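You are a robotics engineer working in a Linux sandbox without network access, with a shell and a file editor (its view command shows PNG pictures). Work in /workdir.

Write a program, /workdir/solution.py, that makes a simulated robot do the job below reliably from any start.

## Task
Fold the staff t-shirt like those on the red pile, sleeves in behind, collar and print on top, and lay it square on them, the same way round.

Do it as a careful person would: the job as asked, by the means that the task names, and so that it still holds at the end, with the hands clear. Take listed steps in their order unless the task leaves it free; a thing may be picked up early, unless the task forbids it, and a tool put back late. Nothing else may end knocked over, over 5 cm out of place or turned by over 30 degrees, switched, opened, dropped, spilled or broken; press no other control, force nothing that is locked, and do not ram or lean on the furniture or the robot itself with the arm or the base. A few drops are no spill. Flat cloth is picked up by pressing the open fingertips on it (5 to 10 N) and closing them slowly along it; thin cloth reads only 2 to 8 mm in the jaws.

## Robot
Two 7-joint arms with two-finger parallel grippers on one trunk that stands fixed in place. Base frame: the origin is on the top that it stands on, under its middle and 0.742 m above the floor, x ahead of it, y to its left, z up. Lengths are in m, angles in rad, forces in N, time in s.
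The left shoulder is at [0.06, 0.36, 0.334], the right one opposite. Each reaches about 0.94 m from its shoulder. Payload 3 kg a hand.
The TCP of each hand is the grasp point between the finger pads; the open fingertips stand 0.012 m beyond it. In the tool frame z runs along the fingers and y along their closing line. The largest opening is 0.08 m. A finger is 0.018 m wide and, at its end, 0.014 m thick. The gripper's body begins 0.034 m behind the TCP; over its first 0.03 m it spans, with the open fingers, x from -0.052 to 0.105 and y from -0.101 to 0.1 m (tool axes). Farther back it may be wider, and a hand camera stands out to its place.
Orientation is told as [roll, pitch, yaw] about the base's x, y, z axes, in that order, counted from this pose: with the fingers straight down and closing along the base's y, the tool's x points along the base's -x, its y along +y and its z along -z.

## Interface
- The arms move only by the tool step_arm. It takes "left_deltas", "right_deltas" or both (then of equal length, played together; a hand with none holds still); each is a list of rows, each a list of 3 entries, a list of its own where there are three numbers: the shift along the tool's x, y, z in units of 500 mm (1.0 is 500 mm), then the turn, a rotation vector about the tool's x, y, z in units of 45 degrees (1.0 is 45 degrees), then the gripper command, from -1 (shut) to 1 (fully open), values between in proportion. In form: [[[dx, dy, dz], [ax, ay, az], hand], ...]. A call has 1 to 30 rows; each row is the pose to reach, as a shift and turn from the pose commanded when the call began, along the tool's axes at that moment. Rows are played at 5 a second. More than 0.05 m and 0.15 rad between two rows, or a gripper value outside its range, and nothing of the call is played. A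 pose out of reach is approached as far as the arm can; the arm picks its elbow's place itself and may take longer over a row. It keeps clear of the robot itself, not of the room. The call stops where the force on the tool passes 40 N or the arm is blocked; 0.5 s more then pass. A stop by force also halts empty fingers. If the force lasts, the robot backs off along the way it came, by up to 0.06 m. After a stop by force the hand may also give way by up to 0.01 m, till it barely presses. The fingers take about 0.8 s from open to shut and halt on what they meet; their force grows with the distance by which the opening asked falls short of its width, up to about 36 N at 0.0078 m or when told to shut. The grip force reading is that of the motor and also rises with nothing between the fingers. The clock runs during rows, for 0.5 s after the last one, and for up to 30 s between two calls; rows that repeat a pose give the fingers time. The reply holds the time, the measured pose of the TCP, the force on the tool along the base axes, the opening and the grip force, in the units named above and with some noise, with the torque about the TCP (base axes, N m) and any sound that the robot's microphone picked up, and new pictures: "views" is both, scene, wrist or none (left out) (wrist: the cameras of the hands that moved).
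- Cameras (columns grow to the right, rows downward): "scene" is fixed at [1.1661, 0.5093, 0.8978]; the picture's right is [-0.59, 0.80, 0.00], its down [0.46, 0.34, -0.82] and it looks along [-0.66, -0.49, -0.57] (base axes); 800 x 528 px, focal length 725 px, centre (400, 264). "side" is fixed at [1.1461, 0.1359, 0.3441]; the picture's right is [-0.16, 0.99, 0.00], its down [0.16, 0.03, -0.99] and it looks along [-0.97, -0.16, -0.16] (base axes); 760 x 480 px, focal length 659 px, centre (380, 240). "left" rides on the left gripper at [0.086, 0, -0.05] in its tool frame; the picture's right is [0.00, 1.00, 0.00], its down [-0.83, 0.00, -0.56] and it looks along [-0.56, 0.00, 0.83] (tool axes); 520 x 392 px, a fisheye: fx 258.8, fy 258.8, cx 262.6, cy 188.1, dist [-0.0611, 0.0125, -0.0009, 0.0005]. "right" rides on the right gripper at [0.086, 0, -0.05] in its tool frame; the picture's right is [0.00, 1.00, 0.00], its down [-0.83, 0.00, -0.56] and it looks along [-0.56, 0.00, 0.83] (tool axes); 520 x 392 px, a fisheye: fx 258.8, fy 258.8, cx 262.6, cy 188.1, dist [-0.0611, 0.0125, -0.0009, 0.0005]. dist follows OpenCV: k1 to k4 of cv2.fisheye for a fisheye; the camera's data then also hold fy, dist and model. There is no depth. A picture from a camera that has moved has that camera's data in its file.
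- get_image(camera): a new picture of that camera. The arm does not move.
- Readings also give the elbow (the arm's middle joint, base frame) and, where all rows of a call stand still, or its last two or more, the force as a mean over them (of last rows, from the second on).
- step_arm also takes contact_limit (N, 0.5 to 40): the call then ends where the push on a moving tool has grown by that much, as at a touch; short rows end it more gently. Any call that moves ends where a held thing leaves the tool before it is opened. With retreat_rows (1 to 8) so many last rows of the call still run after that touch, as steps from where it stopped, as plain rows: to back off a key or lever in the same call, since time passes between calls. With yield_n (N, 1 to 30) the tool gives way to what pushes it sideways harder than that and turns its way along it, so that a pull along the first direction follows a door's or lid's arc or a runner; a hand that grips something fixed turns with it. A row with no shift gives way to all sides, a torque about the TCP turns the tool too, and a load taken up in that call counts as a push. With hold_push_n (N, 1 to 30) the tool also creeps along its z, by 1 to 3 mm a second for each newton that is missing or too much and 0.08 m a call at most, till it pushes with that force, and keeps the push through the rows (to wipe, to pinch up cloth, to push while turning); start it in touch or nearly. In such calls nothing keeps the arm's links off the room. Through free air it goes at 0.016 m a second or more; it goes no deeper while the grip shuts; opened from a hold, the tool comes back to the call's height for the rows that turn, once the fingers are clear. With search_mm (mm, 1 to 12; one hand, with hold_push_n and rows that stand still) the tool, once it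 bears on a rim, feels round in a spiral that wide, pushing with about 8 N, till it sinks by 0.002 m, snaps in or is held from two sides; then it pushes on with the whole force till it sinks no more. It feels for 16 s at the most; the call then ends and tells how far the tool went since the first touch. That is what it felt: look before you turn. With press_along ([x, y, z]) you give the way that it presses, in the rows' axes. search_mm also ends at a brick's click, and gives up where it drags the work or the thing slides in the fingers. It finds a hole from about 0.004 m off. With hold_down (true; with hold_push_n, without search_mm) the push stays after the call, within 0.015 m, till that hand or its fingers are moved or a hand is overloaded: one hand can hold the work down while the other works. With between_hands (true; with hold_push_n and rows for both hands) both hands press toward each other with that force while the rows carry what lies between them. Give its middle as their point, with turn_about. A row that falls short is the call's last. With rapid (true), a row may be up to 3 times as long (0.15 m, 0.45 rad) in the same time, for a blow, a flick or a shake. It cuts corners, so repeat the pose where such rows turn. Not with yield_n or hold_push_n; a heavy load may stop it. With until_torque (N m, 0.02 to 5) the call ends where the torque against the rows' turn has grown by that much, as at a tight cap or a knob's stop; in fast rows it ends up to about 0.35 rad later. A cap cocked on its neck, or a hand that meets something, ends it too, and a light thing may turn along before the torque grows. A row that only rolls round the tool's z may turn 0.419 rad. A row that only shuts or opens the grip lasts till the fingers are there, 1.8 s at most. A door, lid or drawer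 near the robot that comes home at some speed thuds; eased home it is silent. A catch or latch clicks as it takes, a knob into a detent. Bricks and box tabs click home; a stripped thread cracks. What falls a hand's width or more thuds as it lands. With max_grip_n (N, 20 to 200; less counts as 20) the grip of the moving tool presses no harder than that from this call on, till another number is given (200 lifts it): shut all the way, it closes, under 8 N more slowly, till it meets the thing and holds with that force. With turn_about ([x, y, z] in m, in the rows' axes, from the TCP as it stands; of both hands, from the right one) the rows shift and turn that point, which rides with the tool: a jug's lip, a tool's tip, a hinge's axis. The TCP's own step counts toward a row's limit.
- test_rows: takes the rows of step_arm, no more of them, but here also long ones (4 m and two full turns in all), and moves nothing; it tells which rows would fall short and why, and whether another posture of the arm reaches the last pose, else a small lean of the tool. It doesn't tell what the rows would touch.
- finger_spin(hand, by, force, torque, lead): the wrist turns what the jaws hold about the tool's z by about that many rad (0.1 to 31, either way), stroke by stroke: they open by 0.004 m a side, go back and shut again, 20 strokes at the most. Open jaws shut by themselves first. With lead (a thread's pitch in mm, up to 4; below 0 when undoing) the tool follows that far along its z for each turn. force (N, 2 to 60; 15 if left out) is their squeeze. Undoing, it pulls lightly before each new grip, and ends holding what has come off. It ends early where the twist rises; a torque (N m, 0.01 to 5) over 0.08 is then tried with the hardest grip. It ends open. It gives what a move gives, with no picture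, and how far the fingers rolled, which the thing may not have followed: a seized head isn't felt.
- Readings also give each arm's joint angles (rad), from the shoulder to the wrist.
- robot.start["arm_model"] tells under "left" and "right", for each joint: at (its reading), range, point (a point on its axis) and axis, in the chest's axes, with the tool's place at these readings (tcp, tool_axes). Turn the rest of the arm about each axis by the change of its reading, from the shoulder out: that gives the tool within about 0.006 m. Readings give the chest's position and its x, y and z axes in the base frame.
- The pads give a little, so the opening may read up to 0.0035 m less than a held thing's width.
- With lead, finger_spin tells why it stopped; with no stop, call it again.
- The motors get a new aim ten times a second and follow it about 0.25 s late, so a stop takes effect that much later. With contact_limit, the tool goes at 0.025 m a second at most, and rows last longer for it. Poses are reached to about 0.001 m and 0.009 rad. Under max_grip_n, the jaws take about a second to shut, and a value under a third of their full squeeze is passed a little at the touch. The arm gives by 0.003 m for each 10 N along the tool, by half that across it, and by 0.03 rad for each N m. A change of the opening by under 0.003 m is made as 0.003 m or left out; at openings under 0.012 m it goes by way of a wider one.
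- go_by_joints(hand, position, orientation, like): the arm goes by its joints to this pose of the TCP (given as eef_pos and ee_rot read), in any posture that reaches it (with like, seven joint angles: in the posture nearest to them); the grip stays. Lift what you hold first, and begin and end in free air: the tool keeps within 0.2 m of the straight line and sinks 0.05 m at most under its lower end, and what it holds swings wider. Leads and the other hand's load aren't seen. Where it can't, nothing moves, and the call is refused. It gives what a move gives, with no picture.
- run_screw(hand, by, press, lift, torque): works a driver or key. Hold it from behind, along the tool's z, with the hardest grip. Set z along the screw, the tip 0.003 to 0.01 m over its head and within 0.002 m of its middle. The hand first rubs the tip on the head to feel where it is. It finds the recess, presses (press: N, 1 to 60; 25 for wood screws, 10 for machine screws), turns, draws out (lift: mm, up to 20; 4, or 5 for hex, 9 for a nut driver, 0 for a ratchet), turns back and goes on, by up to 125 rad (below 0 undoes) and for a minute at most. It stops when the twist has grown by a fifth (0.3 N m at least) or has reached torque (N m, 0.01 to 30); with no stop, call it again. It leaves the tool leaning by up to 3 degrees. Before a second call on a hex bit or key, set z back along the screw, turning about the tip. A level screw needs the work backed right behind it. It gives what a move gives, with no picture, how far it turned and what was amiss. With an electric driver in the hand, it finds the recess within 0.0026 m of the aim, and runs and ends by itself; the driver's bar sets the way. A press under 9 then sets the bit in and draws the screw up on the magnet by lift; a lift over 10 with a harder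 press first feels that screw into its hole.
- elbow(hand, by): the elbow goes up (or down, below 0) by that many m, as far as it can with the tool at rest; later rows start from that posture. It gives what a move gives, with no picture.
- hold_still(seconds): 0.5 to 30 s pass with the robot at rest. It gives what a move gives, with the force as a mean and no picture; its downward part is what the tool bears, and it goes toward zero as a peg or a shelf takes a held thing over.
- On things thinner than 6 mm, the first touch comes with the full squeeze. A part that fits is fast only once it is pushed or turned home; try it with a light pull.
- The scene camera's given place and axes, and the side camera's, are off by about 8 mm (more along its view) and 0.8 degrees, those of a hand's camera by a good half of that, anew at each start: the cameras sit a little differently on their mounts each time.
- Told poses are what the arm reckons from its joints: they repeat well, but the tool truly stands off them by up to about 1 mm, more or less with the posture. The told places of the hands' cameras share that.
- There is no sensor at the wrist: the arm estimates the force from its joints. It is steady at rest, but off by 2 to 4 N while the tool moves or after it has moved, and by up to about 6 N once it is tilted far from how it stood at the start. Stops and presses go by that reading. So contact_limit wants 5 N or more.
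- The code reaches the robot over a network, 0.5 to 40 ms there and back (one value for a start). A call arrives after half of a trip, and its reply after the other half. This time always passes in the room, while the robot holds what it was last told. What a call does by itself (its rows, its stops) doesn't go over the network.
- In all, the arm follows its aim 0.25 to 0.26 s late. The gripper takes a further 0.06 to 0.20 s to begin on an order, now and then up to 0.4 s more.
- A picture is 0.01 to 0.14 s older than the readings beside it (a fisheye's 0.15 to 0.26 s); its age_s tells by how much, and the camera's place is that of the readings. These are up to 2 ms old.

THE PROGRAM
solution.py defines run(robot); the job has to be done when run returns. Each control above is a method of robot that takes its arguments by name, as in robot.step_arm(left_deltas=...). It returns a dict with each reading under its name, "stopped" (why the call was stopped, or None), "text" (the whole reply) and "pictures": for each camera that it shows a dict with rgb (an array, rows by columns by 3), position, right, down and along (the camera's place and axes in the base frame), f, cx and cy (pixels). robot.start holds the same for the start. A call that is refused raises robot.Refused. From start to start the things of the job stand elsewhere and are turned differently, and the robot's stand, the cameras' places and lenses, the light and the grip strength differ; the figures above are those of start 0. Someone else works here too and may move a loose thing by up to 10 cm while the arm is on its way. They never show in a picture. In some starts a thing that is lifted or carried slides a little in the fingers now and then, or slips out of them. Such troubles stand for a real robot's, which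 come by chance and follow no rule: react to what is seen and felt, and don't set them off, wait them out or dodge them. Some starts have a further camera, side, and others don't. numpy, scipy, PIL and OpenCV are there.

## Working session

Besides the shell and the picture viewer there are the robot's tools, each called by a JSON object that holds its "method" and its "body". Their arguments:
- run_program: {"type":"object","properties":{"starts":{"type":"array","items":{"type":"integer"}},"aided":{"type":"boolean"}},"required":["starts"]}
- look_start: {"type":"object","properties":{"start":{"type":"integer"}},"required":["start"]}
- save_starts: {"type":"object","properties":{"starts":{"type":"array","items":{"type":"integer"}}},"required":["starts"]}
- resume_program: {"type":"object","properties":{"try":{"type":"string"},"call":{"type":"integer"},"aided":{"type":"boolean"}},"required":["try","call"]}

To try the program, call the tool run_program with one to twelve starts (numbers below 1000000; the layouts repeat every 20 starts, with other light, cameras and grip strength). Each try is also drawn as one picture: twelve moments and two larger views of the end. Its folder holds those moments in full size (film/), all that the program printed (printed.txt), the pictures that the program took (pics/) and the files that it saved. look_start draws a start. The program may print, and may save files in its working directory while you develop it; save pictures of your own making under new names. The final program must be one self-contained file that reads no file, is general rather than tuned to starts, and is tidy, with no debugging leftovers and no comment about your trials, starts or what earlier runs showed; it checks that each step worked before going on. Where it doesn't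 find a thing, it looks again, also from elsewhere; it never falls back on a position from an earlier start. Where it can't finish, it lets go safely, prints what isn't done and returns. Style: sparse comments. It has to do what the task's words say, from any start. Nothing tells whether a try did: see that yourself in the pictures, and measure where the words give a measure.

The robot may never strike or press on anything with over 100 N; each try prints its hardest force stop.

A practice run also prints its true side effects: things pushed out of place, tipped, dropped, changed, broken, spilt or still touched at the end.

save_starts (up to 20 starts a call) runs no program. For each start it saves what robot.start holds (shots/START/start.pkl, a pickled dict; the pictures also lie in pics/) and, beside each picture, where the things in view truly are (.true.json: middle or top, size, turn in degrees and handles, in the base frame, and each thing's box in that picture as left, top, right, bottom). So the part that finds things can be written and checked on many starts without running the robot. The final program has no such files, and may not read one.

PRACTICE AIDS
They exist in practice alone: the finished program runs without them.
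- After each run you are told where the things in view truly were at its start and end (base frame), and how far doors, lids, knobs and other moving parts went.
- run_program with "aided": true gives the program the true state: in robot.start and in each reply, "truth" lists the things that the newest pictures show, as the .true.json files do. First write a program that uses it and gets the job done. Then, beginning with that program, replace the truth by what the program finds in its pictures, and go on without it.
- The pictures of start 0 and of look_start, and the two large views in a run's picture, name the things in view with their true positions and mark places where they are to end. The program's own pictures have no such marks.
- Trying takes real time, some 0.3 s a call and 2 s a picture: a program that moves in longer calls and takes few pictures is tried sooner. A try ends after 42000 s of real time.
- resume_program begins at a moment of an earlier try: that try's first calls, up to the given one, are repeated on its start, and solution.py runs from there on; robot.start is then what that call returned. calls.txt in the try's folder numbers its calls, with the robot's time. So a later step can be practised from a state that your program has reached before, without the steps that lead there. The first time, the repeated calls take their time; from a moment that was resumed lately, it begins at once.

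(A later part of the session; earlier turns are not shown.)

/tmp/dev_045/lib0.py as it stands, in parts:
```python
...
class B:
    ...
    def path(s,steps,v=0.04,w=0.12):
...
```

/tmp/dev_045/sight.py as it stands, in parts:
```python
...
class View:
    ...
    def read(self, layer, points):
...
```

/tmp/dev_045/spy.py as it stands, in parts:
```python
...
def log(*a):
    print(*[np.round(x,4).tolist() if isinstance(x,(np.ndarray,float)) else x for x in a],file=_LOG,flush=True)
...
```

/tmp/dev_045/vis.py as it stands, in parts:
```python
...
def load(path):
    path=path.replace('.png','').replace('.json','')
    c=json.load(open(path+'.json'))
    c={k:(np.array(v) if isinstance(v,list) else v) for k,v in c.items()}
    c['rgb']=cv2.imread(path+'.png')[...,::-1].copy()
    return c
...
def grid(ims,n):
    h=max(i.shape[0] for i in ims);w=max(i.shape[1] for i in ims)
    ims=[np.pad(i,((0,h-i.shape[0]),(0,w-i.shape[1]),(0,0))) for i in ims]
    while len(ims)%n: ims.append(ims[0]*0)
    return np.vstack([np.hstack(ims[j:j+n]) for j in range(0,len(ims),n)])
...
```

{"method": "run_program", "body": {"starts": [603,606,615,601,613,610,600,609], "aided": true}}

```text
start 603: the program ran to its end; ended at 311 s after 123 calls; force stops 0; side effects: none; picture: runs/049_start603/film.png
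truly, at the start (base frame, m): staff t-shirt middle [0.396, 0.178, 0.039], its own corners (two of the hem, then the upper outer ends) [[0.373, 0.27, 0.0], [0.417, 0.17, -0.003], [0.259, 0.237, 0.007], [0.444, 0.256, -0.003]], the middle of its top edge [0.382, 0.064, 0.0], 12% lying open; folded staff t-shirt middle [0.344, -0.167, 0.025], turned 89.0 degrees; folded staff t-shirt middle [0.349, -0.161, 0.005], turned 86.0 degrees
truly, at the end (base frame, m): staff t-shirt middle [0.388, 0.141, 0.042], its own corners (two of the hem, then the upper outer ends) [[0.484, 0.079, 0.001], [0.419, 0.226, 0.013], [0.326, 0.094, -0.003], [0.418, 0.205, -0.004]], the middle of its top edge [0.383, 0.127, -0.003], 12% lying open
Attempt 1: the shirt is held by its hem.
Attempt 2: the shirt is held by its hem.
Attempt 3: the hanging shirt was missed.
Attempt 4: the hanging shirt was missed.
Not done: the shirt does not lie neatly folded on the pile.

start 606: the program ran to its end; ended at 396 s after 159 calls; force stops 0; side effects: none; picture: runs/049_start606/film.png
truly, at the start (base frame, m): staff t-shirt middle [0.366, 0.224, 0.036], its own corners (two of the hem, then the upper outer ends) [[0.333, 0.313, -0.003], [0.387, 0.219, -0.006], [0.223, 0.269, 0.004], [0.405, 0.307, -0.006]], the middle of its top edge [0.363, 0.11, -0.003], 12% lying open; folded staff t-shirt middle [0.355, -0.071, 0.022], turned 103.0 degrees; folded staff t-shirt middle [0.359, -0.064, 0.002], turned 100.0 degrees
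truly, at the end (base frame, m): staff t-shirt middle [0.37, -0.063, 0.044], its own corners (two of the hem, then the upper outer ends) [[0.248, -0.079, 0.033], [0.249, -0.057, 0.036], [0.351, -0.114, 0.046], [0.303, -0.029, 0.033]], the middle of its top edge [0.196, -0.115, 0.033], 28% lying open; folded staff t-shirt middle [0.355, -0.071, 0.022], turned 103.0 degrees; folded staff t-shirt middle [0.359, -0.064, 0.002], turned 100.0 degrees
Attempt 1: the shirt is held by its hem.
Attempt 2: the shirt is held by its hem.

start 615: the program ran to its end; ended at 277 s after 111 calls; force stops 0; side effects: none; picture: runs/049_start615/film.png
truly, at the start (base frame, m): staff t-shirt middle [0.374, 0.199, 0.037], its own corners (two of the hem, then the upper outer ends) [[0.345, 0.288, -0.002], [0.395, 0.192, -0.005], [0.233, 0.248, 0.005], [0.417, 0.28, -0.005]], the middle of its top edge [0.368, 0.085, -0.002], 12% lying open; folded staff t-shirt middle [0.329, -0.141, 0.023], turned 117.0 degrees; folded staff t-shirt middle [0.331, -0.133, 0.004], turned 115.0 degrees
truly, at the end (base frame, m): staff t-shirt middle [0.378, 0.136, 0.048], its own corners (two of the hem, then the upper outer ends) [[0.292, 0.19, -0.004], [0.474, 0.155, -0.005], [0.348, 0.092, -0.005], [0.319, 0.125, 0.058]], the middle of its top edge [0.346, 0.129, 0.058], 10% lying open
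Attempt 1: the shirt is held by its hem.
Attempt 2: the shirt is held by its hem.
Attempt 3: the hanging shirt was missed.
Attempt 4: the hanging shirt was missed.
Not done: the shirt does not lie neatly folded on the pile.

start 601: the program ran to its end; ended at 282 s after 115 calls; force stops 0; side effects: none; picture: runs/049_start601/film.png
truly, at the start (base frame, m): staff t-shirt middle [0.405, 0.124, 0.038], its own corners (two of the hem, then the upper outer ends) [[0.393, 0.218, -0.001], [0.424, 0.114, -0.004], [0.276, 0.199, 0.006], [0.462, 0.196, -0.005]], the middle of its top edge [0.377, 0.013, -0.001], 12% lying open; folded staff t-shirt middle [0.348, -0.193, 0.024], turned 82.0 degrees; folded staff t-shirt middle [0.355, -0.188, 0.004], turned 79.0 degrees
truly, at the end (base frame, m): staff t-shirt middle [0.387, 0.165, 0.046], its own corners (two of the hem, then the upper outer ends) [[0.347, 0.274, -0.004], [0.362, 0.25, -0.004], [0.391, 0.201, -0.004], [0.405, 0.184, 0.097]], the middle of its top edge [0.349, 0.079, -0.004], 12% lying open
Attempt 1: the shirt is held by its hem.
Attempt 2: the shirt is held by its hem.
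Attempt 3: the hanging shirt was missed.
Attempt 4: the hanging shirt was missed.
Not done: the shirt does not lie neatly folded on the pile.

start 613: the program ran to its end; ended at 304 s after 123 calls; force stops 0; side effects: none; picture: runs/049_start613/film.png
truly, at the start (base frame, m): staff t-shirt middle [0.41, 0.085, 0.042], its own corners (two of the hem, then the upper outer ends) [[0.388, 0.177, 0.003], [0.43, 0.077, 0.0], [0.274, 0.146, 0.01], [0.459, 0.162, -0.001]], the middle of its top edge [0.394, -0.028, 0.003], 12% lying open; folded staff t-shirt middle [0.373, -0.202, 0.027], turned 98.0 degrees; folded staff t-shirt middle [0.378, -0.196, 0.008], turned 95.0 degrees
truly, at the end (base frame, m): staff t-shirt middle [0.322, 0.086, 0.046], its own corners (two of the hem, then the upper outer ends) [[0.232, 0.123, 0.0], [0.37, 0.088, 0.013], [0.336, 0.07, 0.004], [0.342, 0.162, -0.001]], the middle of its top edge [0.308, 0.031, -0.001], 11% lying open
Attempt 1: the shirt is held by its hem.
Attempt 2: the shirt is held by its hem.
Attempt 3: the hanging shirt was missed.
Attempt 4: the hanging shirt was missed.
Not done: the shirt does not lie neatly folded on the pile.

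start 610: the program ran to its end; ended at 442 s after 159 calls; force stops 0; side effects: none; picture: runs/049_start610/film.png
truly, at the start (base frame, m): staff t-shirt middle [0.314, 0.011, 0.039], its own corners (two of the hem, then the upper outer ends) [[0.237, 0.065, 0.0], [0.335, 0.018, -0.003], [0.172, -0.034, 0.007], [0.3, 0.101, -0.004]], the middle of its top edge [0.377, -0.085, 0.0], 12% lying open; folded staff t-shirt middle [0.54, -0.328, 0.024], turned 136.0 degrees; folded staff t-shirt middle [0.539, -0.32, 0.005], turned 134.0 degrees
truly, at the end (base frame, m): staff t-shirt middle [0.371, -0.083, 0.029], its own corners (two of the hem, then the upper outer ends) [[0.321, -0.138, 0.072], [0.294, -0.037, 0.038], [0.307, -0.051, -0.004], [0.386, -0.024, -0.004]], the middle of its top edge [0.419, -0.096, 0.002], 11% lying open
Attempt 1: the shirt is held by its hem.
Attempt 2: the shirt is held by its hem.
Attempt 3: the shirt is held by its hem.
Attempt 4: the shirt is held by its hem.
Not done: the shirt does not lie neatly folded on the pile.

start 600: the program ran to its end; ended at 254 s after 101 calls; force stops 0; side effects: none; picture: runs/049_start600/film.png
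truly, at the start (base frame, m): staff t-shirt middle [0.36, 0.183, 0.04], its own corners (two of the hem, then the upper outer ends) [[0.391, 0.094, 0.001], [0.339, 0.189, -0.002], [0.502, 0.135, 0.008], [0.319, 0.101, -0.002]], the middle of its top edge [0.365, 0.297, 0.001], 12% lying open; folded staff t-shirt middle [0.401, -0.142, 0.026], turned 107.0 degrees; folded staff t-shirt middle [0.405, -0.135, 0.006], turned 104.0 degrees
truly, at the end (base frame, m): staff t-shirt middle [0.41, -0.138, 0.047], its own corners (two of the hem, then the upper outer ends) [[0.291, -0.168, 0.037], [0.277, -0.132, 0.039], [0.378, -0.2, 0.046], [0.326, -0.1, 0.036]], the middle of its top edge [0.242, -0.188, 0.037], 28% lying open; folded staff t-shirt middle [0.401, -0.142, 0.026], turned 107.0 degrees; folded staff t-shirt middle [0.405, -0.135, 0.006], turned 104.0 degrees
Attempt 1: FORCED crease.

start 609: the program ran to its end; ended at 256 s after 99 calls; force stops 0; side effects: none; picture: runs/049_start609/film.png
truly, at the start (base frame, m): staff t-shirt middle [0.424, 0.104, 0.04], its own corners (two of the hem, then the upper outer ends) [[0.421, 0.198, 0.001], [0.442, 0.092, -0.002], [0.303, 0.192, 0.008], [0.488, 0.169, -0.002]], the middle of its top edge [0.384, -0.004, 0.001], 12% lying open; folded staff t-shirt middle [0.355, -0.214, 0.026], turned 81.0 degrees; folded staff t-shirt middle [0.361, -0.209, 0.006], turned 79.0 degrees
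truly, at the end (base frame, m): staff t-shirt middle [0.372, -0.219, 0.046], its own corners (two of the hem, then the upper outer ends) [[0.268, -0.178, 0.038], [0.254, -0.138, 0.04], [0.292, -0.248, 0.05], [0.339, -0.134, 0.037]], the middle of its top edge [0.19, -0.2, 0.037], 29% lying open; folded staff t-shirt middle [0.355, -0.214, 0.026], turned 81.0 degrees; folded staff t-shirt middle [0.361, -0.209, 0.006], turned 79.0 degrees
Attempt 1: FORCED crease.
```

```bash
cd /workdir; for s in 603 615 610; do echo == $s; grep -E 'seize|SETBACK|^span|^corner|change_hands|^collar' runs/049_start$s/log.txt | cut -c1-220; done
```

```text
== 603
corner [0.396, 0.058, 0.315] [0.0092, -0.0619, 0.0]
# 16 take_lowest/seize t 43.4 r[0.389, 0.066, 0.338] w0.0799   
# 17 seize/set_jaws t 48.9 r[0.389, 0.065, 0.337] w0.003 ['scene', 'right']  
span 0.7036
collar 1.0753
SETBACK 0 the shirt is held by its hem
# 30 change_hands/hang t 88.3 l[0.38, -0.001, 1.039] w0.0041   
# 31 take_diagonal/change_hands t 90.6 l[0.379, -0.001, 0.839] w0.0041   
# 32 change_hands/seize t 94.3 r[0.387, -0.003, 0.751] w0.0799   
# 33 seize/set_jaws t 99.9 r[0.387, -0.004, 0.751] w0.0063 ['scene', 'right']  
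# 34 change_hands/set_jaws t 101.3 l[0.379, -0.001, 0.84] w0.0799   
corner [0.3827, 0.0773, 0.46] [-0.0012, -0.0048, 0.0]
corner [0.3832, 0.0854, 0.255] [0.0185, -0.0617, 0.0]
# 45 take_lowest/seize t 128.1 l[0.378, 0.078, 0.278] w0.0799   
# 46 seize/set_jaws t 129.4 l[0.378, 0.078, 0.279] w0.0026 ['scene', 'left']  
span 0.5675
corner [0.4307, -0.0525, 0.285] [-0.0391, 0.0617, 0.0]
# 54 take_lowest/seize t 151.4 r[0.428, -0.045, 0.309] w0.0799   
# 55 seize/set_jaws t 153.4 r[0.428, -0.045, 0.309] w0.0037 ['scene', 'right']  
span 0.7346
collar 2.5
SETBACK 1 the shirt is held by its hem
corner None None
corner [0.4303, 0.0025, 0.425] [-0.018, 0.0232, 0.0]
# 88 take_lowest/seize t 238.7 r[0.427, 0.01, 0.45] w0.0795   
# 89 seize/set_jaws t 240.2 r[0.427, 0.01, 0.45] w0.0 ['scene', 'right']  
# 90 take_lowest/seize t 242.4 r[0.486, -0.092, 0.45] w0.0799   
# 91 take_lowest/seize t 244.6 r[0.423, 0.007, 0.449] w0.0799   
# 92 seize/set_jaws t 245.9 r[0.424, 0.007, 0.449] w0.0 ['scene', 'right']  
# 93 take_lowest/seize t 247.9 r[0.524, -0.055, 0.448] w0.0795   
# 94 take_lowest/seize t 250.4 r[0.43, 0.011, 0.45] w0.0795   
# 95 seize/set_jaws t 252.0 r[0.43, 0.011, 0.45] w0.0 ['scene', 'right']  
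# 96 take_lowest/seize t 254.2 r[0.434, -0.107, 0.449] w0.0795   
SETBACK 2 the hanging shirt was missed
corner None None
corner [0.4217, -0.0175, 0.42] [-0.0219, 0.0291, 0.0]
# 107 take_lowest/seize t 276.6 r[0.417, -0.01, 0.444] w0.0795   
# 108 seize/set_jaws t 278.1 r[0.417, -0.01, 0.444] w0.0 ['scene', 'right']  
# 109 take_lowest/seize t 280.1 r[0.477, -0.113, 0.444] w0.0799   
# 110 take_lowest/seize t 282.2 r[0.415, -0.013, 0.444] w0.0799   
# 111 seize/set_jaws t 283.8 r[0.415, -0.013, 0.444] w0.0 ['scene', 'right']  
# 112 take_lowest/seize t 286.0 r[0.515, -0.075, 0.444] w0.0799   
# 113 take_lowest/seize t 288.7 r[0.42, -0.009, 0.444] w0.0799   
# 114 seize/set_jaws t 290.0 r[0.421, -0.009, 0.444] w0.0 ['scene', 'right']  
# 115 take_lowest/seize t 292.0 r[0.426, -0.127, 0.444] w0.0795   
SETBACK 3 the hanging shirt was missed
== 615
corner [0.4556, 0.0468, 0.325] [-0.0559, -0.0486, 0.0]
# 16 take_lowest/seize t 41.7 r[0.45, 0.054, 0.345] w0.08   
# 17 seize/set_jaws t 44.0 r[0.45, 0.054, 0.345] w0.003 ['scene', 'right']  
span 0.6967
collar 1.0233
SETBACK 0 the shirt is held by its hem
# 28 change_hands/hang t 76.5 l[0.38, 0.003, 1.04] w0.0044   
# 29 take_diagonal/change_hands t 78.0 l[0.38, 0.003, 0.839] w0.0044   
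# 30 change_hands/seize t 81.7 r[0.385, -0.002, 0.747] w0.08   
# 31 seize/set_jaws t 83.0 r[0.385, -0.002, 0.747] w0.0053 ['scene', 'right']  
# 32 change_hands/set_jaws t 84.5 l[0.381, 0.003, 0.84] w0.08   
corner [0.4186, 0.0863, 0.455] [-0.0026, -0.0053, 0.0]
corner [0.4116, 0.0758, 0.27] [0.002, -0.0756, 0.0]
# 42 take_lowest/seize t 109.2 l[0.408, 0.071, 0.293] w0.08   
# 43 seize/set_jaws t 111.9 l[0.408, 0.07, 0.293] w0.0044 ['scene', 'left']  
span 0.5521
corner [0.4387, -0.0474, 0.305] [-0.0293, 0.0612, 0.0]
# 51 take_lowest/seize t 135.2 r[0.433, -0.041, 0.326] w0.08   
# 52 seize/set_jaws t 140.7 r[0.433, -0.04, 0.325] w0.0049 ['scene', 'right']  
span 0.715
collar 2.5
SETBACK 1 the shirt is held by its hem
corner [0.4423, 0.0045, 0.42] [-0.0199, 0.0178, 0.0]
# 80 take_lowest/seize t 214.8 r[0.439, 0.012, 0.439] w0.0796   
# 81 seize/set_jaws t 216.2 r[0.439, 0.012, 0.439] w0.0 ['scene', 'right']  
# 82 take_lowest/seize t 218.2 r[0.497, -0.09, 0.44] w0.0794   
# 83 take_lowest/seize t 220.3 r[0.436, 0.009, 0.439] w0.0794   
# 84 seize/set_jaws t 221.8 r[0.436, 0.009, 0.439] w0.0 ['scene', 'right']  
# 85 take_lowest/seize t 223.9 r[0.535, -0.053, 0.438] w0.0796   
# 86 take_lowest/seize t 226.4 r[0.442, 0.014, 0.438] w0.0796   
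# 87 seize/set_jaws t 227.8 r[0.442, 0.013, 0.438] w0.0 ['scene', 'right']  
# 88 take_lowest/seize t 229.9 r[0.446, -0.105, 0.439] w0.08   
SETBACK 2 the hanging shirt was missed
corner [0.4435, 0.0059, 0.42] [-0.0198, 0.0195, 0.0]
# 95 take_lowest/seize t 243.3 r[0.44, 0.013, 0.439] w0.08   
# 96 seize/set_jaws t 244.8 r[0.44, 0.013, 0.439] w0.0 ['scene', 'right']  
# 97 take_lowest/seize t 247.1 r[0.498, -0.089, 0.439] w0.08   
# 98 take_lowest/seize t 249.2 r[0.437, 0.01, 0.438] w0.08   
# 99 seize/set_jaws t 250.7 r[0.437, 0.01, 0.438] w0.0 ['scene', 'right']  
# 100 take_lowest/seize t 252.9 r[0.537, -0.052, 0.439] w0.08   
# 101 take_lowest/seize t 255.4 r[0.444, 0.015, 0.439] w0.08   
# 102 seize/set_jaws t 256.9 r[0.443, 0.014, 0.439] w0.0 ['scene', 'right']  
# 103 take_lowest/seize t 259.0 r[0.447, -0.104, 0.439] w0.0796   
SETBACK 3 the hanging shirt was missed
== 610
corner [0.4649, 0.0263, 0.325] [-0.0566, -0.0379, 0.0]
# 21 take_lowest/seize t 62.0 r[0.46, 0.034, 0.35] w0.0796   
# 22 seize/set_jaws t 63.5 r[0.461, 0.034, 0.35] w0.0029 ['scene', 'right']  
span 0.6967
collar 0.8211
SETBACK 0 the shirt is held by its hem
# 34 change_hands/hang t 98.5 l[0.378, 0.002, 1.04] w0.0044   
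# 35 take_diagonal/change_hands t 100.0 l[0.379, 0.002, 0.839] w0.0044   
# 36 change_hands/seize t 103.7 r[0.386, -0.004, 0.75] w0.0801   
# 37 seize/set_jaws t 105.2 r[0.386, -0.004, 0.75] w0.0053 ['scene', 'right']  
# 38 change_hands/set_jaws t 106.6 l[0.379, 0.002, 0.84] w0.0801   
corner None None
corner [0.4562, 0.0222, 0.265] [-0.0544, 0.0036, 0.0]
# 49 take_lowest/seize t 133.8 l[0.451, 0.015, 0.289] w0.0801   
# 50 seize/set_jaws t 136.5 l[0.452, 0.015, 0.289] w0.0036 ['scene', 'left']  
span 0.5567
corner [0.4477, -0.019, 0.31] [-0.0431, 0.0287, 0.0]
# 58 take_lowest/seize t 158.7 r[0.443, -0.012, 0.333] w0.0796   
# 59 seize/set_jaws t 160.2 r[0.443, -0.012, 0.333] w0.0031 ['scene', 'right']  
span 0.7095
collar 2.5
SETBACK 1 the shirt is held by its hem
corner None None
corner [0.4101, 0.0526, 0.4] [-0.0194, -0.0097, 0.0]
# 92 take_lowest/seize t 247.8 r[0.402, 0.06, 0.425] w0.0801   
# 93 seize/set_jaws t 253.3 r[0.402, 0.06, 0.424] w0.0034 ['scene', 'right']  
span 0.4204
corner [0.3665, 0.0135, 0.27] [-0.0378, -0.0411, 0.0]
# 101 take_lowest/seize t 275.2 l[0.361, 0.006, 0.293] w0.0801   
# 102 seize/set_jaws t 277.9 l[0.361, 0.007, 0.293] w0.0037 ['scene', 'left']  
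span 0.7462
collar 2.5
SETBACK 2 the shirt is held by its hem
# 112 change_hands/hang t 309.5 l[0.373, -0.004, 1.039] w0.0036   
# 113 take_diagonal/change_hands t 311.2 l[0.375, -0.003, 0.839] w0.0036   
# 114 change_hands/seize t 314.9 r[0.383, -0.006, 0.751] w0.0797   
# 115 seize/set_jaws t 318.4 r[0.383, -0.005, 0.751] w0.0085 ['scene', 'right']  
# 116 change_hands/set_jaws t 319.7 l[0.374, -0.002, 0.841] w0.0792   
corner None None
corner [0.4508, 0.0304, 0.28] [-0.0317, -0.0078, 0.0]
# 127 take_lowest/seize t 347.9 l[0.444, 0.022, 0.304] w0.0801   
# 128 seize/set_jaws t 349.2 l[0.444, 0.022, 0.304] w0.0041 ['scene', 'left']  
span 0.5415
corner [0.3822, 0.029, 0.295] [0.0186, -0.0103, 0.0]
# 136 take_lowest/seize t 369.4 r[0.374, 0.036, 0.319] w0.0796   
# 137 seize/set_jaws t 374.9 r[0.374, 0.036, 0.32] w0.0048 ['scene', 'right']  
span 0.7216
collar 2.5
SETBACK 3 the shirt is held by its hem
```

```bash
cd /workdir && grep -v '^   state' runs/049_start615/log.txt | sed -n '/SETBACK 1/,/# 81/p' | cut -c1-330; python3 - <<'E'
import sys,glob,cv2; sys.path.insert(0,'/workdir/dev')
from vis import grid
fs=[f for f in sorted(glob.glob('/workdir/runs/049_start615/c*.png')) if 58<=int(f.split('/')[-1][1:4])<=79 and 'left' not in f]
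ims=[]
for f in fs:
    im=cv2.resize(cv2.imread(f),(400,290)); cv2.putText(im,f.split('/')[-1][:6],(5,20),0,.7,(0,255,0),2); ims.append(im)
cv2.imwrite('/workdir/v/a.jpg',grid(ims,5),[1,80])
E
```

```text
SETBACK 1 the shirt is held by its hem
# 60 regroup/set_jaws t 162.0 r[0.337, 0.201, 0.408] w0.0796   
   truth {'name': 'staff t-shirt', 'centre': [0.44, 0.12, 0.012], 'corners': [[0.273, -0.086, 0.035], [0.557, -0.182, 0.044], [0.507, 0.555, 0.041], [0.215, 0.232, 0.001]], 'top_z': 0.073, 'own_corners': [[0.497, 0.562, 0.038], [0.289, 0.157, 0.012], [0.516, -0.2, 0.065], [0.236, 0.156, -0.005]], 'lies_open': 0.49, 'neck': [0.34
# 61 let_go/look t 165.6 r[0.359, -0.689, 0.36] w0.0796   
   truth {'name': 'staff t-shirt', 'centre': [0.44, 0.12, 0.012], 'corners': [[0.273, -0.086, 0.035], [0.557, -0.182, 0.043], [0.507, 0.555, 0.041], [0.215, 0.232, 0.001]], 'top_z': 0.073, 'own_corners': [[0.498, 0.562, 0.038], [0.289, 0.157, 0.012], [0.516, -0.2, 0.065], [0.236, 0.156, -0.005]], 'lies_open': 0.49, 'neck': [0.34
# 62 look/raise_elbows t 167.7 r[0.359, -0.69, 0.36] w0.0796   ['right hand out of reach, approached as far as the arm can: row 1']
   truth {'name': 'staff t-shirt', 'centre': [0.44, 0.12, 0.012], 'corners': [[0.273, -0.086, 0.035], [0.557, -0.182, 0.043], [0.507, 0.555, 0.041], [0.215, 0.232, 0.001]], 'top_z': 0.072, 'own_corners': [[0.497, 0.562, 0.038], [0.289, 0.157, 0.012], [0.516, -0.2, 0.065], [0.236, 0.156, -0.005]], 'lies_open': 0.49, 'neck': [0.34
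# 63 persevere/let_go t 174.3 l[0.34, 0.118, 0.786] w0.0044   
   truth {'name': 'staff t-shirt', 'centre': [0.361, 0.12, 0.363], 'corners': [[0.312, 0.045, 0.184], [0.432, 0.048, 0.374], [0.438, 0.174, 0.035], [0.246, 0.165, 0.276]], 'top_z': 0.805, 'own_corners': [[0.315, 0.098, 0.793], [0.438, 0.058, 0.367], [0.436, 0.149, 0.026], [0.299, 0.153, 0.278]], 'lies_open': 0.06, 'neck': [0.325
# 64 persevere/let_go t 176.8 l[0.339, 0.117, 0.494] w0.0042   
   truth {'name': 'staff t-shirt', 'centre': [0.363, 0.129, 0.124], 'corners': [[0.266, 0.106, 0.073], [0.327, 0.034, 0.006], [0.471, 0.145, 0.013], [0.454, 0.199, 0.004]], 'top_z': 0.513, 'own_corners': [[0.308, 0.109, 0.5], [0.373, 0.042, 0.067], [0.457, 0.174, -0.005], [0.344, 0.152, 0.045]], 'lies_open': 0.08, 'neck': [0.342
# 65 let_go/raise_elbows t 178.2 l[0.34, 0.117, 0.494] w0.0042   ['left hand out of reach, approached as far as the arm can: row 1']
   truth {'name': 'staff t-shirt', 'centre': [0.364, 0.129, 0.124], 'corners': [[0.267, 0.106, 0.074], [0.317, 0.036, 0.0], [0.471, 0.145, 0.013], [0.454, 0.199, 0.004]], 'top_z': 0.513, 'own_corners': [[0.308, 0.109, 0.5], [0.374, 0.043, 0.066], [0.457, 0.174, -0.005], [0.344, 0.152, 0.045]], 'lies_open': 0.08, 'neck': [0.342, 
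# 66 persevere/let_go t 181.1 l[0.34, 0.116, 0.134] w0.0042   
   truth {'name': 'staff t-shirt', 'centre': [0.371, 0.124, 0.047], 'corners': [[0.325, 0.027, 0.022], [0.457, 0.056, 0.043], [0.468, 0.195, -0.001], [0.298, 0.203, 0.026]], 'top_z': 0.157, 'own_corners': [[0.308, 0.108, 0.144], [0.355, 0.051, 0.02], [0.457, 0.175, -0.005], [0.343, 0.149, 0.032]], 'lies_open': 0.1, 'neck': [0.34
# 67 let_go/set_jaws t 182.6 l[0.339, 0.117, 0.134] w0.08   
   truth {'name': 'staff t-shirt', 'centre': [0.37, 0.124, 0.047], 'corners': [[0.324, 0.027, 0.023], [0.456, 0.055, 0.044], [0.468, 0.195, -0.001], [0.298, 0.203, 0.026]], 'top_z': 0.154, 'own_corners': [[0.302, 0.106, 0.131], [0.354, 0.051, 0.021], [0.457, 0.175, -0.005], [0.343, 0.149, 0.033]], 'lies_open': 0.1, 'neck': [0.34
# 68 let_go/look t 185.5 l[0.358, 0.691, 0.359] w0.08 r[0.359, -0.69, 0.36] w0.0796   
   truth {'name': 'staff t-shirt', 'centre': [0.37, 0.124, 0.047], 'corners': [[0.324, 0.027, 0.022], [0.456, 0.055, 0.045], [0.468, 0.195, -0.001], [0.298, 0.203, 0.026]], 'top_z': 0.153, 'own_corners': [[0.303, 0.102, 0.128], [0.354, 0.051, 0.021], [0.457, 0.175, -0.005], [0.343, 0.149, 0.033]], 'lies_open': 0.1, 'neck': [0.34
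# 69 look/photograph t 188.4 l[0.552, 0.295, 0.494] w0.08 r[0.443, -0.11, 0.533] w0.0796 ['scene', 'right', 'left']  
   truth {'name': 'staff t-shirt', 'centre': [0.37, 0.124, 0.047], 'corners': [[0.324, 0.027, 0.022], [0.456, 0.055, 0.045], [0.468, 0.195, -0.001], [0.298, 0.203, 0.026]], 'top_z': 0.153, 'own_corners': [[0.303, 0.102, 0.128], [0.354, 0.051, 0.021], [0.457, 0.175, -0.005], [0.343, 0.149, 0.033]], 'lies_open': 0.1, 'neck': [0.34
# 70 look/photograph t 191.5 l[0.315, 0.102, 0.335] w0.08 r[0.358, -0.69, 0.36] w0.0796 ['scene', 'right', 'left']  
   truth {'name': 'staff t-shirt', 'centre': [0.37, 0.124, 0.047], 'corners': [[0.324, 0.027, 0.022], [0.456, 0.055, 0.045], [0.468, 0.195, -0.001], [0.298, 0.203, 0.026]], 'top_z': 0.153, 'own_corners': [[0.303, 0.102, 0.128], [0.354, 0.051, 0.021], [0.457, 0.175, -0.005], [0.343, 0.149, 0.033]], 'lies_open': 0.1, 'neck': [0.34
pinch {'left': ([0.27, 0.135, -0.005], -0.09, -0.18, 0.32, 0.0)}
# 71 pinch_tip/pinch t 192.8 l[0.271, 0.136, 0.144] w0.08   
   truth {'name': 'staff t-shirt', 'centre': [0.37, 0.124, 0.047], 'corners': [[0.324, 0.027, 0.022], [0.456, 0.055, 0.045], [0.468, 0.195, -0.001], [0.298, 0.203, 0.026]], 'top_z': 0.153, 'own_corners': [[0.303, 0.102, 0.128], [0.354, 0.051, 0.021], [0.457, 0.175, -0.005], [0.343, 0.149, 0.033]], 'lies_open': 0.1, 'neck': [0.34
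# 72 pinch_tip/pinch t 194.1 l[0.27, 0.136, 0.036] w0.06   
   truth {'name': 'staff t-shirt', 'centre': [0.371, 0.122, 0.039], 'corners': [[0.328, 0.026, 0.015], [0.459, 0.049, 0.047], [0.469, 0.196, -0.001], [0.3, 0.201, 0.015]], 'top_z': 0.127, 'own_corners': [[0.309, 0.103, 0.06], [0.356, 0.049, 0.01], [0.459, 0.175, -0.005], [0.346, 0.148, 0.026]], 'lies_open': 0.1, 'neck': [0.342, 
# 73 pinch/touch t 196.2 l[0.271, 0.135, 0.013] w0.06  stopped in row 8 (left hand): the force on the tool changed by as much as was asked; the commanded pose now lies on the row's line, as far along as the tool got 
   truth {'name': 'staff t-shirt', 'centre': [0.373, 0.121, 0.034], 'corners': [[0.312, 0.037, -0.003], [0.46, 0.048, 0.053], [0.472, 0.198, -0.001], [0.297, 0.194, 0.006]], 'top_z': 0.122, 'own_corners': [[0.313, 0.102, 0.038], [0.36, 0.047, 0.004], [0.461, 0.177, -0.005], [0.349, 0.147, 0.02]], 'lies_open': 0.1, 'neck': [0.343
# 74 pinch/set_jaws t 201.7 l[0.271, 0.135, 0.014] w0.0076 ['scene', 'left']  
   truth {'name': 'staff t-shirt', 'centre': [0.373, 0.121, 0.034], 'corners': [[0.312, 0.037, -0.003], [0.462, 0.051, 0.054], [0.471, 0.199, 0.0], [0.282, 0.181, 0.015]], 'top_z': 0.123, 'own_corners': [[0.313, 0.101, 0.038], [0.359, 0.047, 0.005], [0.461, 0.178, -0.005], [0.349, 0.146, 0.019]], 'lies_open': 0.1, 'neck': [0.344
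# 75 hang/look t 202.4 r[0.358, -0.69, 0.36] w0.0796   
   truth {'name': 'staff t-shirt', 'centre': [0.373, 0.121, 0.034], 'corners': [[0.312, 0.037, -0.003], [0.462, 0.051, 0.054], [0.471, 0.199, 0.0], [0.282, 0.181, 0.015]], 'top_z': 0.123, 'own_corners': [[0.313, 0.101, 0.038], [0.359, 0.047, 0.005], [0.461, 0.178, -0.005], [0.349, 0.146, 0.019]], 'lies_open': 0.1, 'neck': [0.344
# 76 take_diagonal/hang t 206.4 l[0.388, 0.003, 1.04] w0.0063   
   truth {'name': 'staff t-shirt', 'centre': [0.422, -0.002, 0.774], 'corners': [[0.324, 0.034, 0.507], [0.39, -0.09, 0.606], [0.512, -0.073, 0.779], [0.465, 0.081, 0.467]], 'top_z': 1.051, 'own_corners': [[0.414, -0.085, 0.602], [0.434, 0.079, 0.421], [0.456, 0.007, 0.533], [0.429, -0.044, 0.945]], 'lies_open': 0.08, 'neck': [0
# 77 take_lowest/photograph t 208.9 r[0.387, -0.231, 0.322] w0.0796 ['scene', 'right']  
   truth {'name': 'staff t-shirt', 'centre': [0.42, 0.002, 0.773], 'corners': [[0.367, -0.069, 0.601], [0.495, -0.082, 0.775], [0.466, 0.106, 0.431], [0.336, 0.072, 0.514]], 'top_z': 1.05, 'own_corners': [[0.392, -0.067, 0.596], [0.464, 0.095, 0.423], [0.44, 0.0, 0.531], [0.424, -0.046, 0.944]], 'lies_open': 0.08, 'neck': [0.478
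# 78 take_lowest/photograph t 211.0 r[0.576, -0.123, 0.321] w0.0796 ['scene', 'right']  
   truth {'name': 'staff t-shirt', 'centre': [0.421, 0.002, 0.773], 'corners': [[0.334, 0.072, 0.514], [0.423, -0.108, 0.601], [0.495, -0.083, 0.775], [0.465, 0.104, 0.43]], 'top_z': 1.05, 'own_corners': [[0.393, -0.066, 0.596], [0.464, 0.093, 0.423], [0.442, 0.0, 0.531], [0.424, -0.046, 0.944]], 'lies_open': 0.08, 'neck': [0.47
# 79 take_lowest/photograph t 212.5 r[0.494, -0.201, 0.322] w0.0796 ['scene', 'right']  
   truth {'name': 'staff t-shirt', 'centre': [0.421, 0.001, 0.773], 'corners': [[0.328, 0.062, 0.52], [0.422, -0.108, 0.601], [0.494, -0.083, 0.775], [0.465, 0.104, 0.43]], 'top_z': 1.05, 'own_corners': [[0.392, -0.067, 0.596], [0.464, 0.092, 0.423], [0.443, -0.001, 0.531], [0.424, -0.046, 0.944]], 'lies_open': 0.08, 'neck': [0.
corner [0.4423, 0.0045, 0.42] [-0.0199, 0.0178, 0.0]
# 80 take_lowest/seize t 214.8 r[0.439, 0.012, 0.439] w0.0796   
   truth {'name': 'staff t-shirt', 'centre': [0.421, 0.002, 0.773], 'corners': [[0.328, 0.062, 0.52], [0.422, -0.108, 0.601], [0.494, -0.083, 0.775], [0.465, 0.104, 0.43]], 'top_z': 1.05, 'own_corners': [[0.392, -0.066, 0.596], [0.464, 0.093, 0.423], [0.443, 0.0, 0.531], [0.424, -0.046, 0.944]], 'lies_open': 0.08, 'neck': [0.478
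# 81 seize/set_jaws t 216.2 r[0.439, 0.012, 0.439] w0.0 ['scene', 'right']  
```

View /workdir/v/a.jpg

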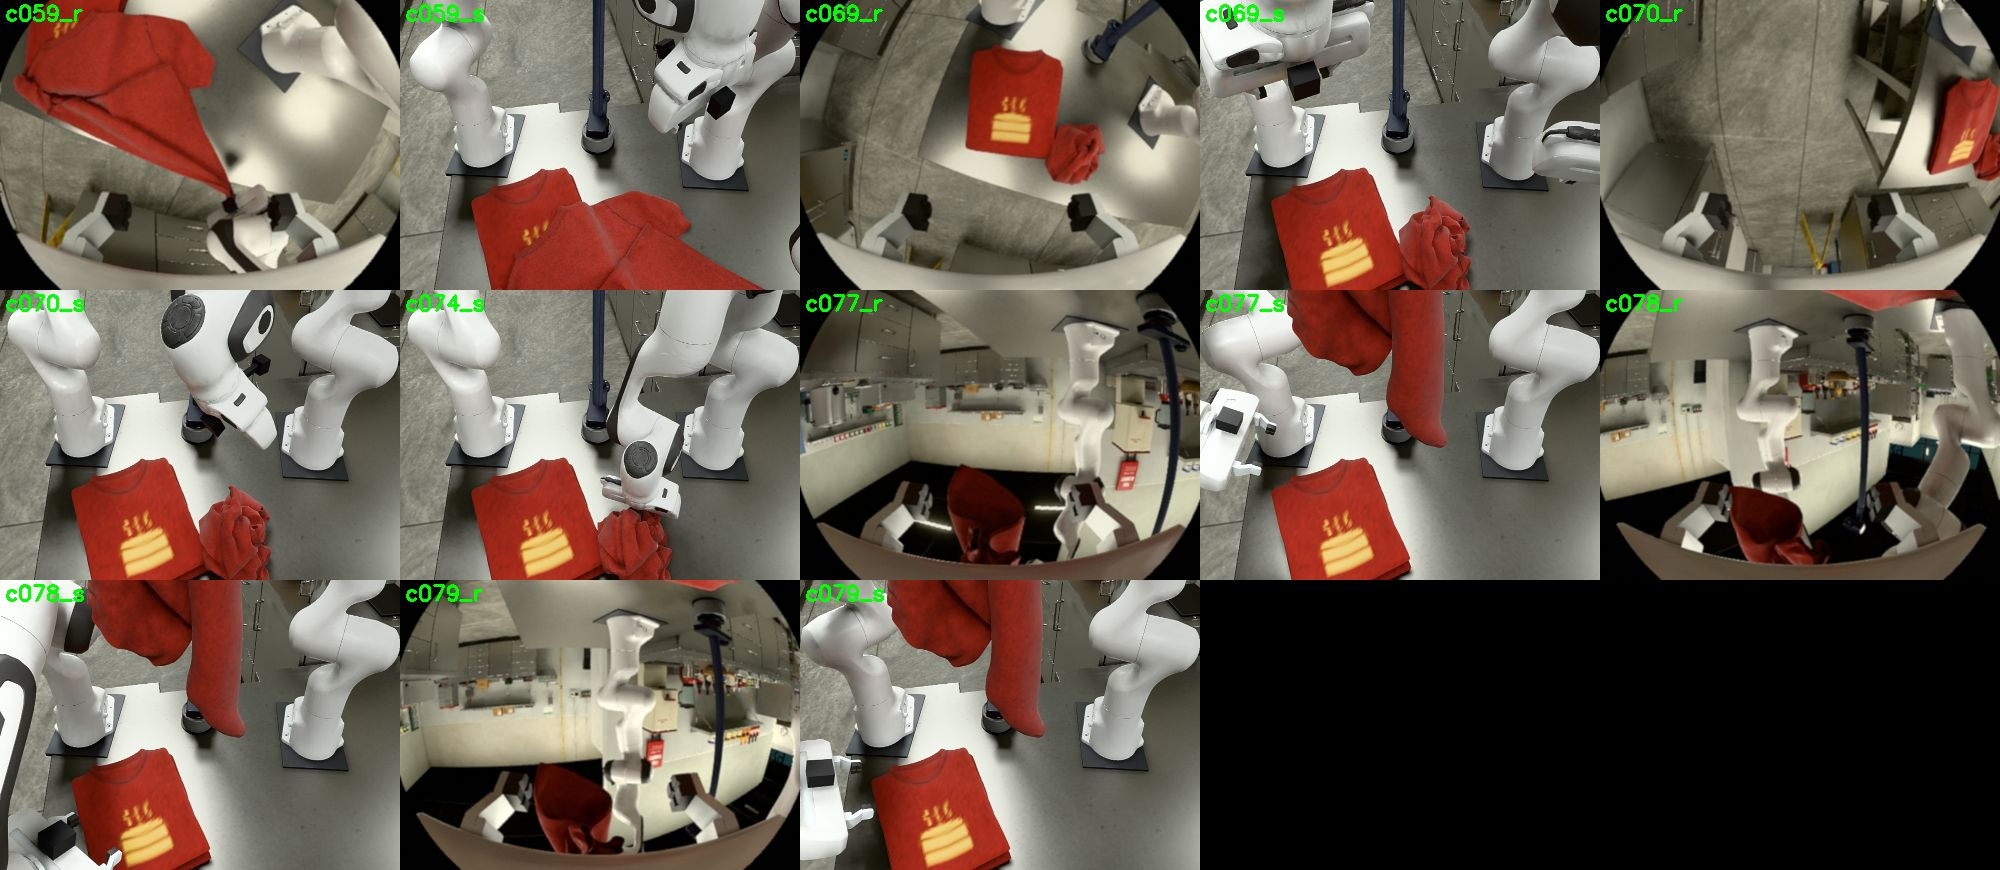

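```bash
cd /workdir && python3 - <<'E'
import sys,glob,cv2,re,numpy as np; sys.path.insert(0,'/workdir/dev')
from vis import grid
ims=[]; rows=[]
for d in sorted(glob.glob('/workdir/runs/049_start*')+glob.glob('/workdir/runs/03[067]_start*')):
    L=open(d+'/log.txt').read().split('\n'); t=None; n=None
    for l in L:
        if l.startswith('   truth'): t=eval(l[9:])
        if l.startswith('# '): n=l
        m=re.match(r'corner (\[.*?\])',l)
        if m:
            c=np.array(eval(m[1])); o=np.array(t['own_corners']); k=o[:,2].argmin(); rows.append((c[2],np.linalg.norm((o[k]-c)[:2]),o[k][2]-c[2]))
        if l.startswith('collar') and '049' in d and float(l.split()[1])>2:
            f=f"{d}/c{int(n.split()[1]):03d}_right.png"; im=cv2.imread(f); cv2.putText(im,d[-3:]+' '+n.split()[1],(5,20),0,.7,(0,255,0),2); ims.append(im)
            print(d[-3:],n.split()[1],t['own_corners'])
rows=np.array(rows)
for lo,hi in((0,.28),(.28,.31),(.31,.34),(.34,.38),(.38,.43),(.43,.6)):
    r=rows[(rows[:,0]>=lo)&(rows[:,0]<hi)]
    if len(r): print(lo,hi,len(r),'xy err med/max',np.median(r[:,1]).round(3),r[:,1].max().round(3),'dz',np.median(r[:,2]).round(3),r[:,2].max().round(3))
cv2.imwrite('/workdir/v/a.jpg',grid(ims,4),[1,80])
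E
```

```text
601 63 [[0.54, 0.516, 0.044], [0.539, 0.08, -0.004], [0.449, -0.25, 0.064], [0.243, 0.115, -0.005]]
603 62 [[0.529, 0.516, 0.05], [0.312, 0.127, 0.002], [0.514, -0.242, 0.066], [0.21, 0.125, 0.002]]
606 61 [[0.483, 0.604, 0.031], [0.265, 0.197, 0.002], [0.477, -0.129, 0.056], [0.235, 0.198, -0.005]]
610 67 [[0.376, 0.24, 0.046], [0.345, -0.171, -0.003], [0.748, -0.427, -0.019], [0.278, -0.301, 0.002]]
610 109 [[0.755, -0.394, -0.046], [0.432, -0.316, 0.036], [0.379, 0.246, 0.051], [0.364, -0.212, -0.004]]
610 144 [[0.378, 0.248, 0.042], [0.326, -0.174, 0.01], [0.706, -0.431, 0.006], [0.268, -0.219, -0.004]]
613 60 [[0.543, 0.498, 0.058], [0.309, 0.126, 0.004], [0.487, -0.238, 0.068], [0.241, 0.109, -0.001]]
615 59 [[0.497, 0.562, 0.038], [0.289, 0.157, 0.012], [0.516, -0.2, 0.065], [0.236, 0.156, -0.005]]
0 0.28 23 xy err med/max 0.009 0.035 dz -0.008 -0.002
0.28 0.31 46 xy err med/max 0.014 0.121 dz -0.007 0.106
0.31 0.34 65 xy err med/max 0.01 0.13 dz -0.005 0.016
0.34 0.38 19 xy err med/max 0.019 0.077 dz 0.003 0.068
0.38 0.43 22 xy err med/max 0.032 0.123 dz 0.003 0.032
0.43 0.6 6 xy err med/max 0.016 0.037 dz -0.002 0.011[ WARN:0@0.393] global loadsave.cpp:275 findDecoder imread_('/workdir/runs/049_start610/c067_right.png'): can't open/read file: check file path/integrity
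Traceback (most recent call last):
  File "<stdin>", line 19, in <module>
  File "/workdir/dev/vis.py", line 23, in grid
    h=max(i.shape[0] for i in ims);w=max(i.shape[1] for i in ims)
  File "/workdir/dev/vis.py", line 23, in <genexpr>
    h=max(i.shape[0] for i in ims);w=max(i.shape[1] for i in ims)
          ^^^^^^^
AttributeError: 'NoneType' object has no attribute 'shape'
```

View /workdir/v/a.jpg

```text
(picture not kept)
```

```bash
cd /workdir && python3 - <<'E'
import sys,glob,cv2,re,numpy as np; sys.path.insert(0,'/workdir/dev')
from vis import grid,load
ims=[]
for s,n in((601,63),(603,62),(606,61),(610,67),(610,109),(610,144),(613,60),(610,31)):
    fs=glob.glob(f'/workdir/runs/049_start{s}/c*_[rl]*.png')
    fs=[f for f in fs if n-2<=int(f.split('/')[-1][1:4])<=n and abs(load(f)['position'][1])<.6]
    if not fs: continue
    im=cv2.imread(sorted(fs)[-1]); cv2.putText(im,f'{s} {n}',(5,20),0,.7,(0,255,0),2); ims.append(im)
cv2.imwrite('/workdir/v/a.jpg',grid(ims,4),[1,80])
E
```

```text
(no output)
```

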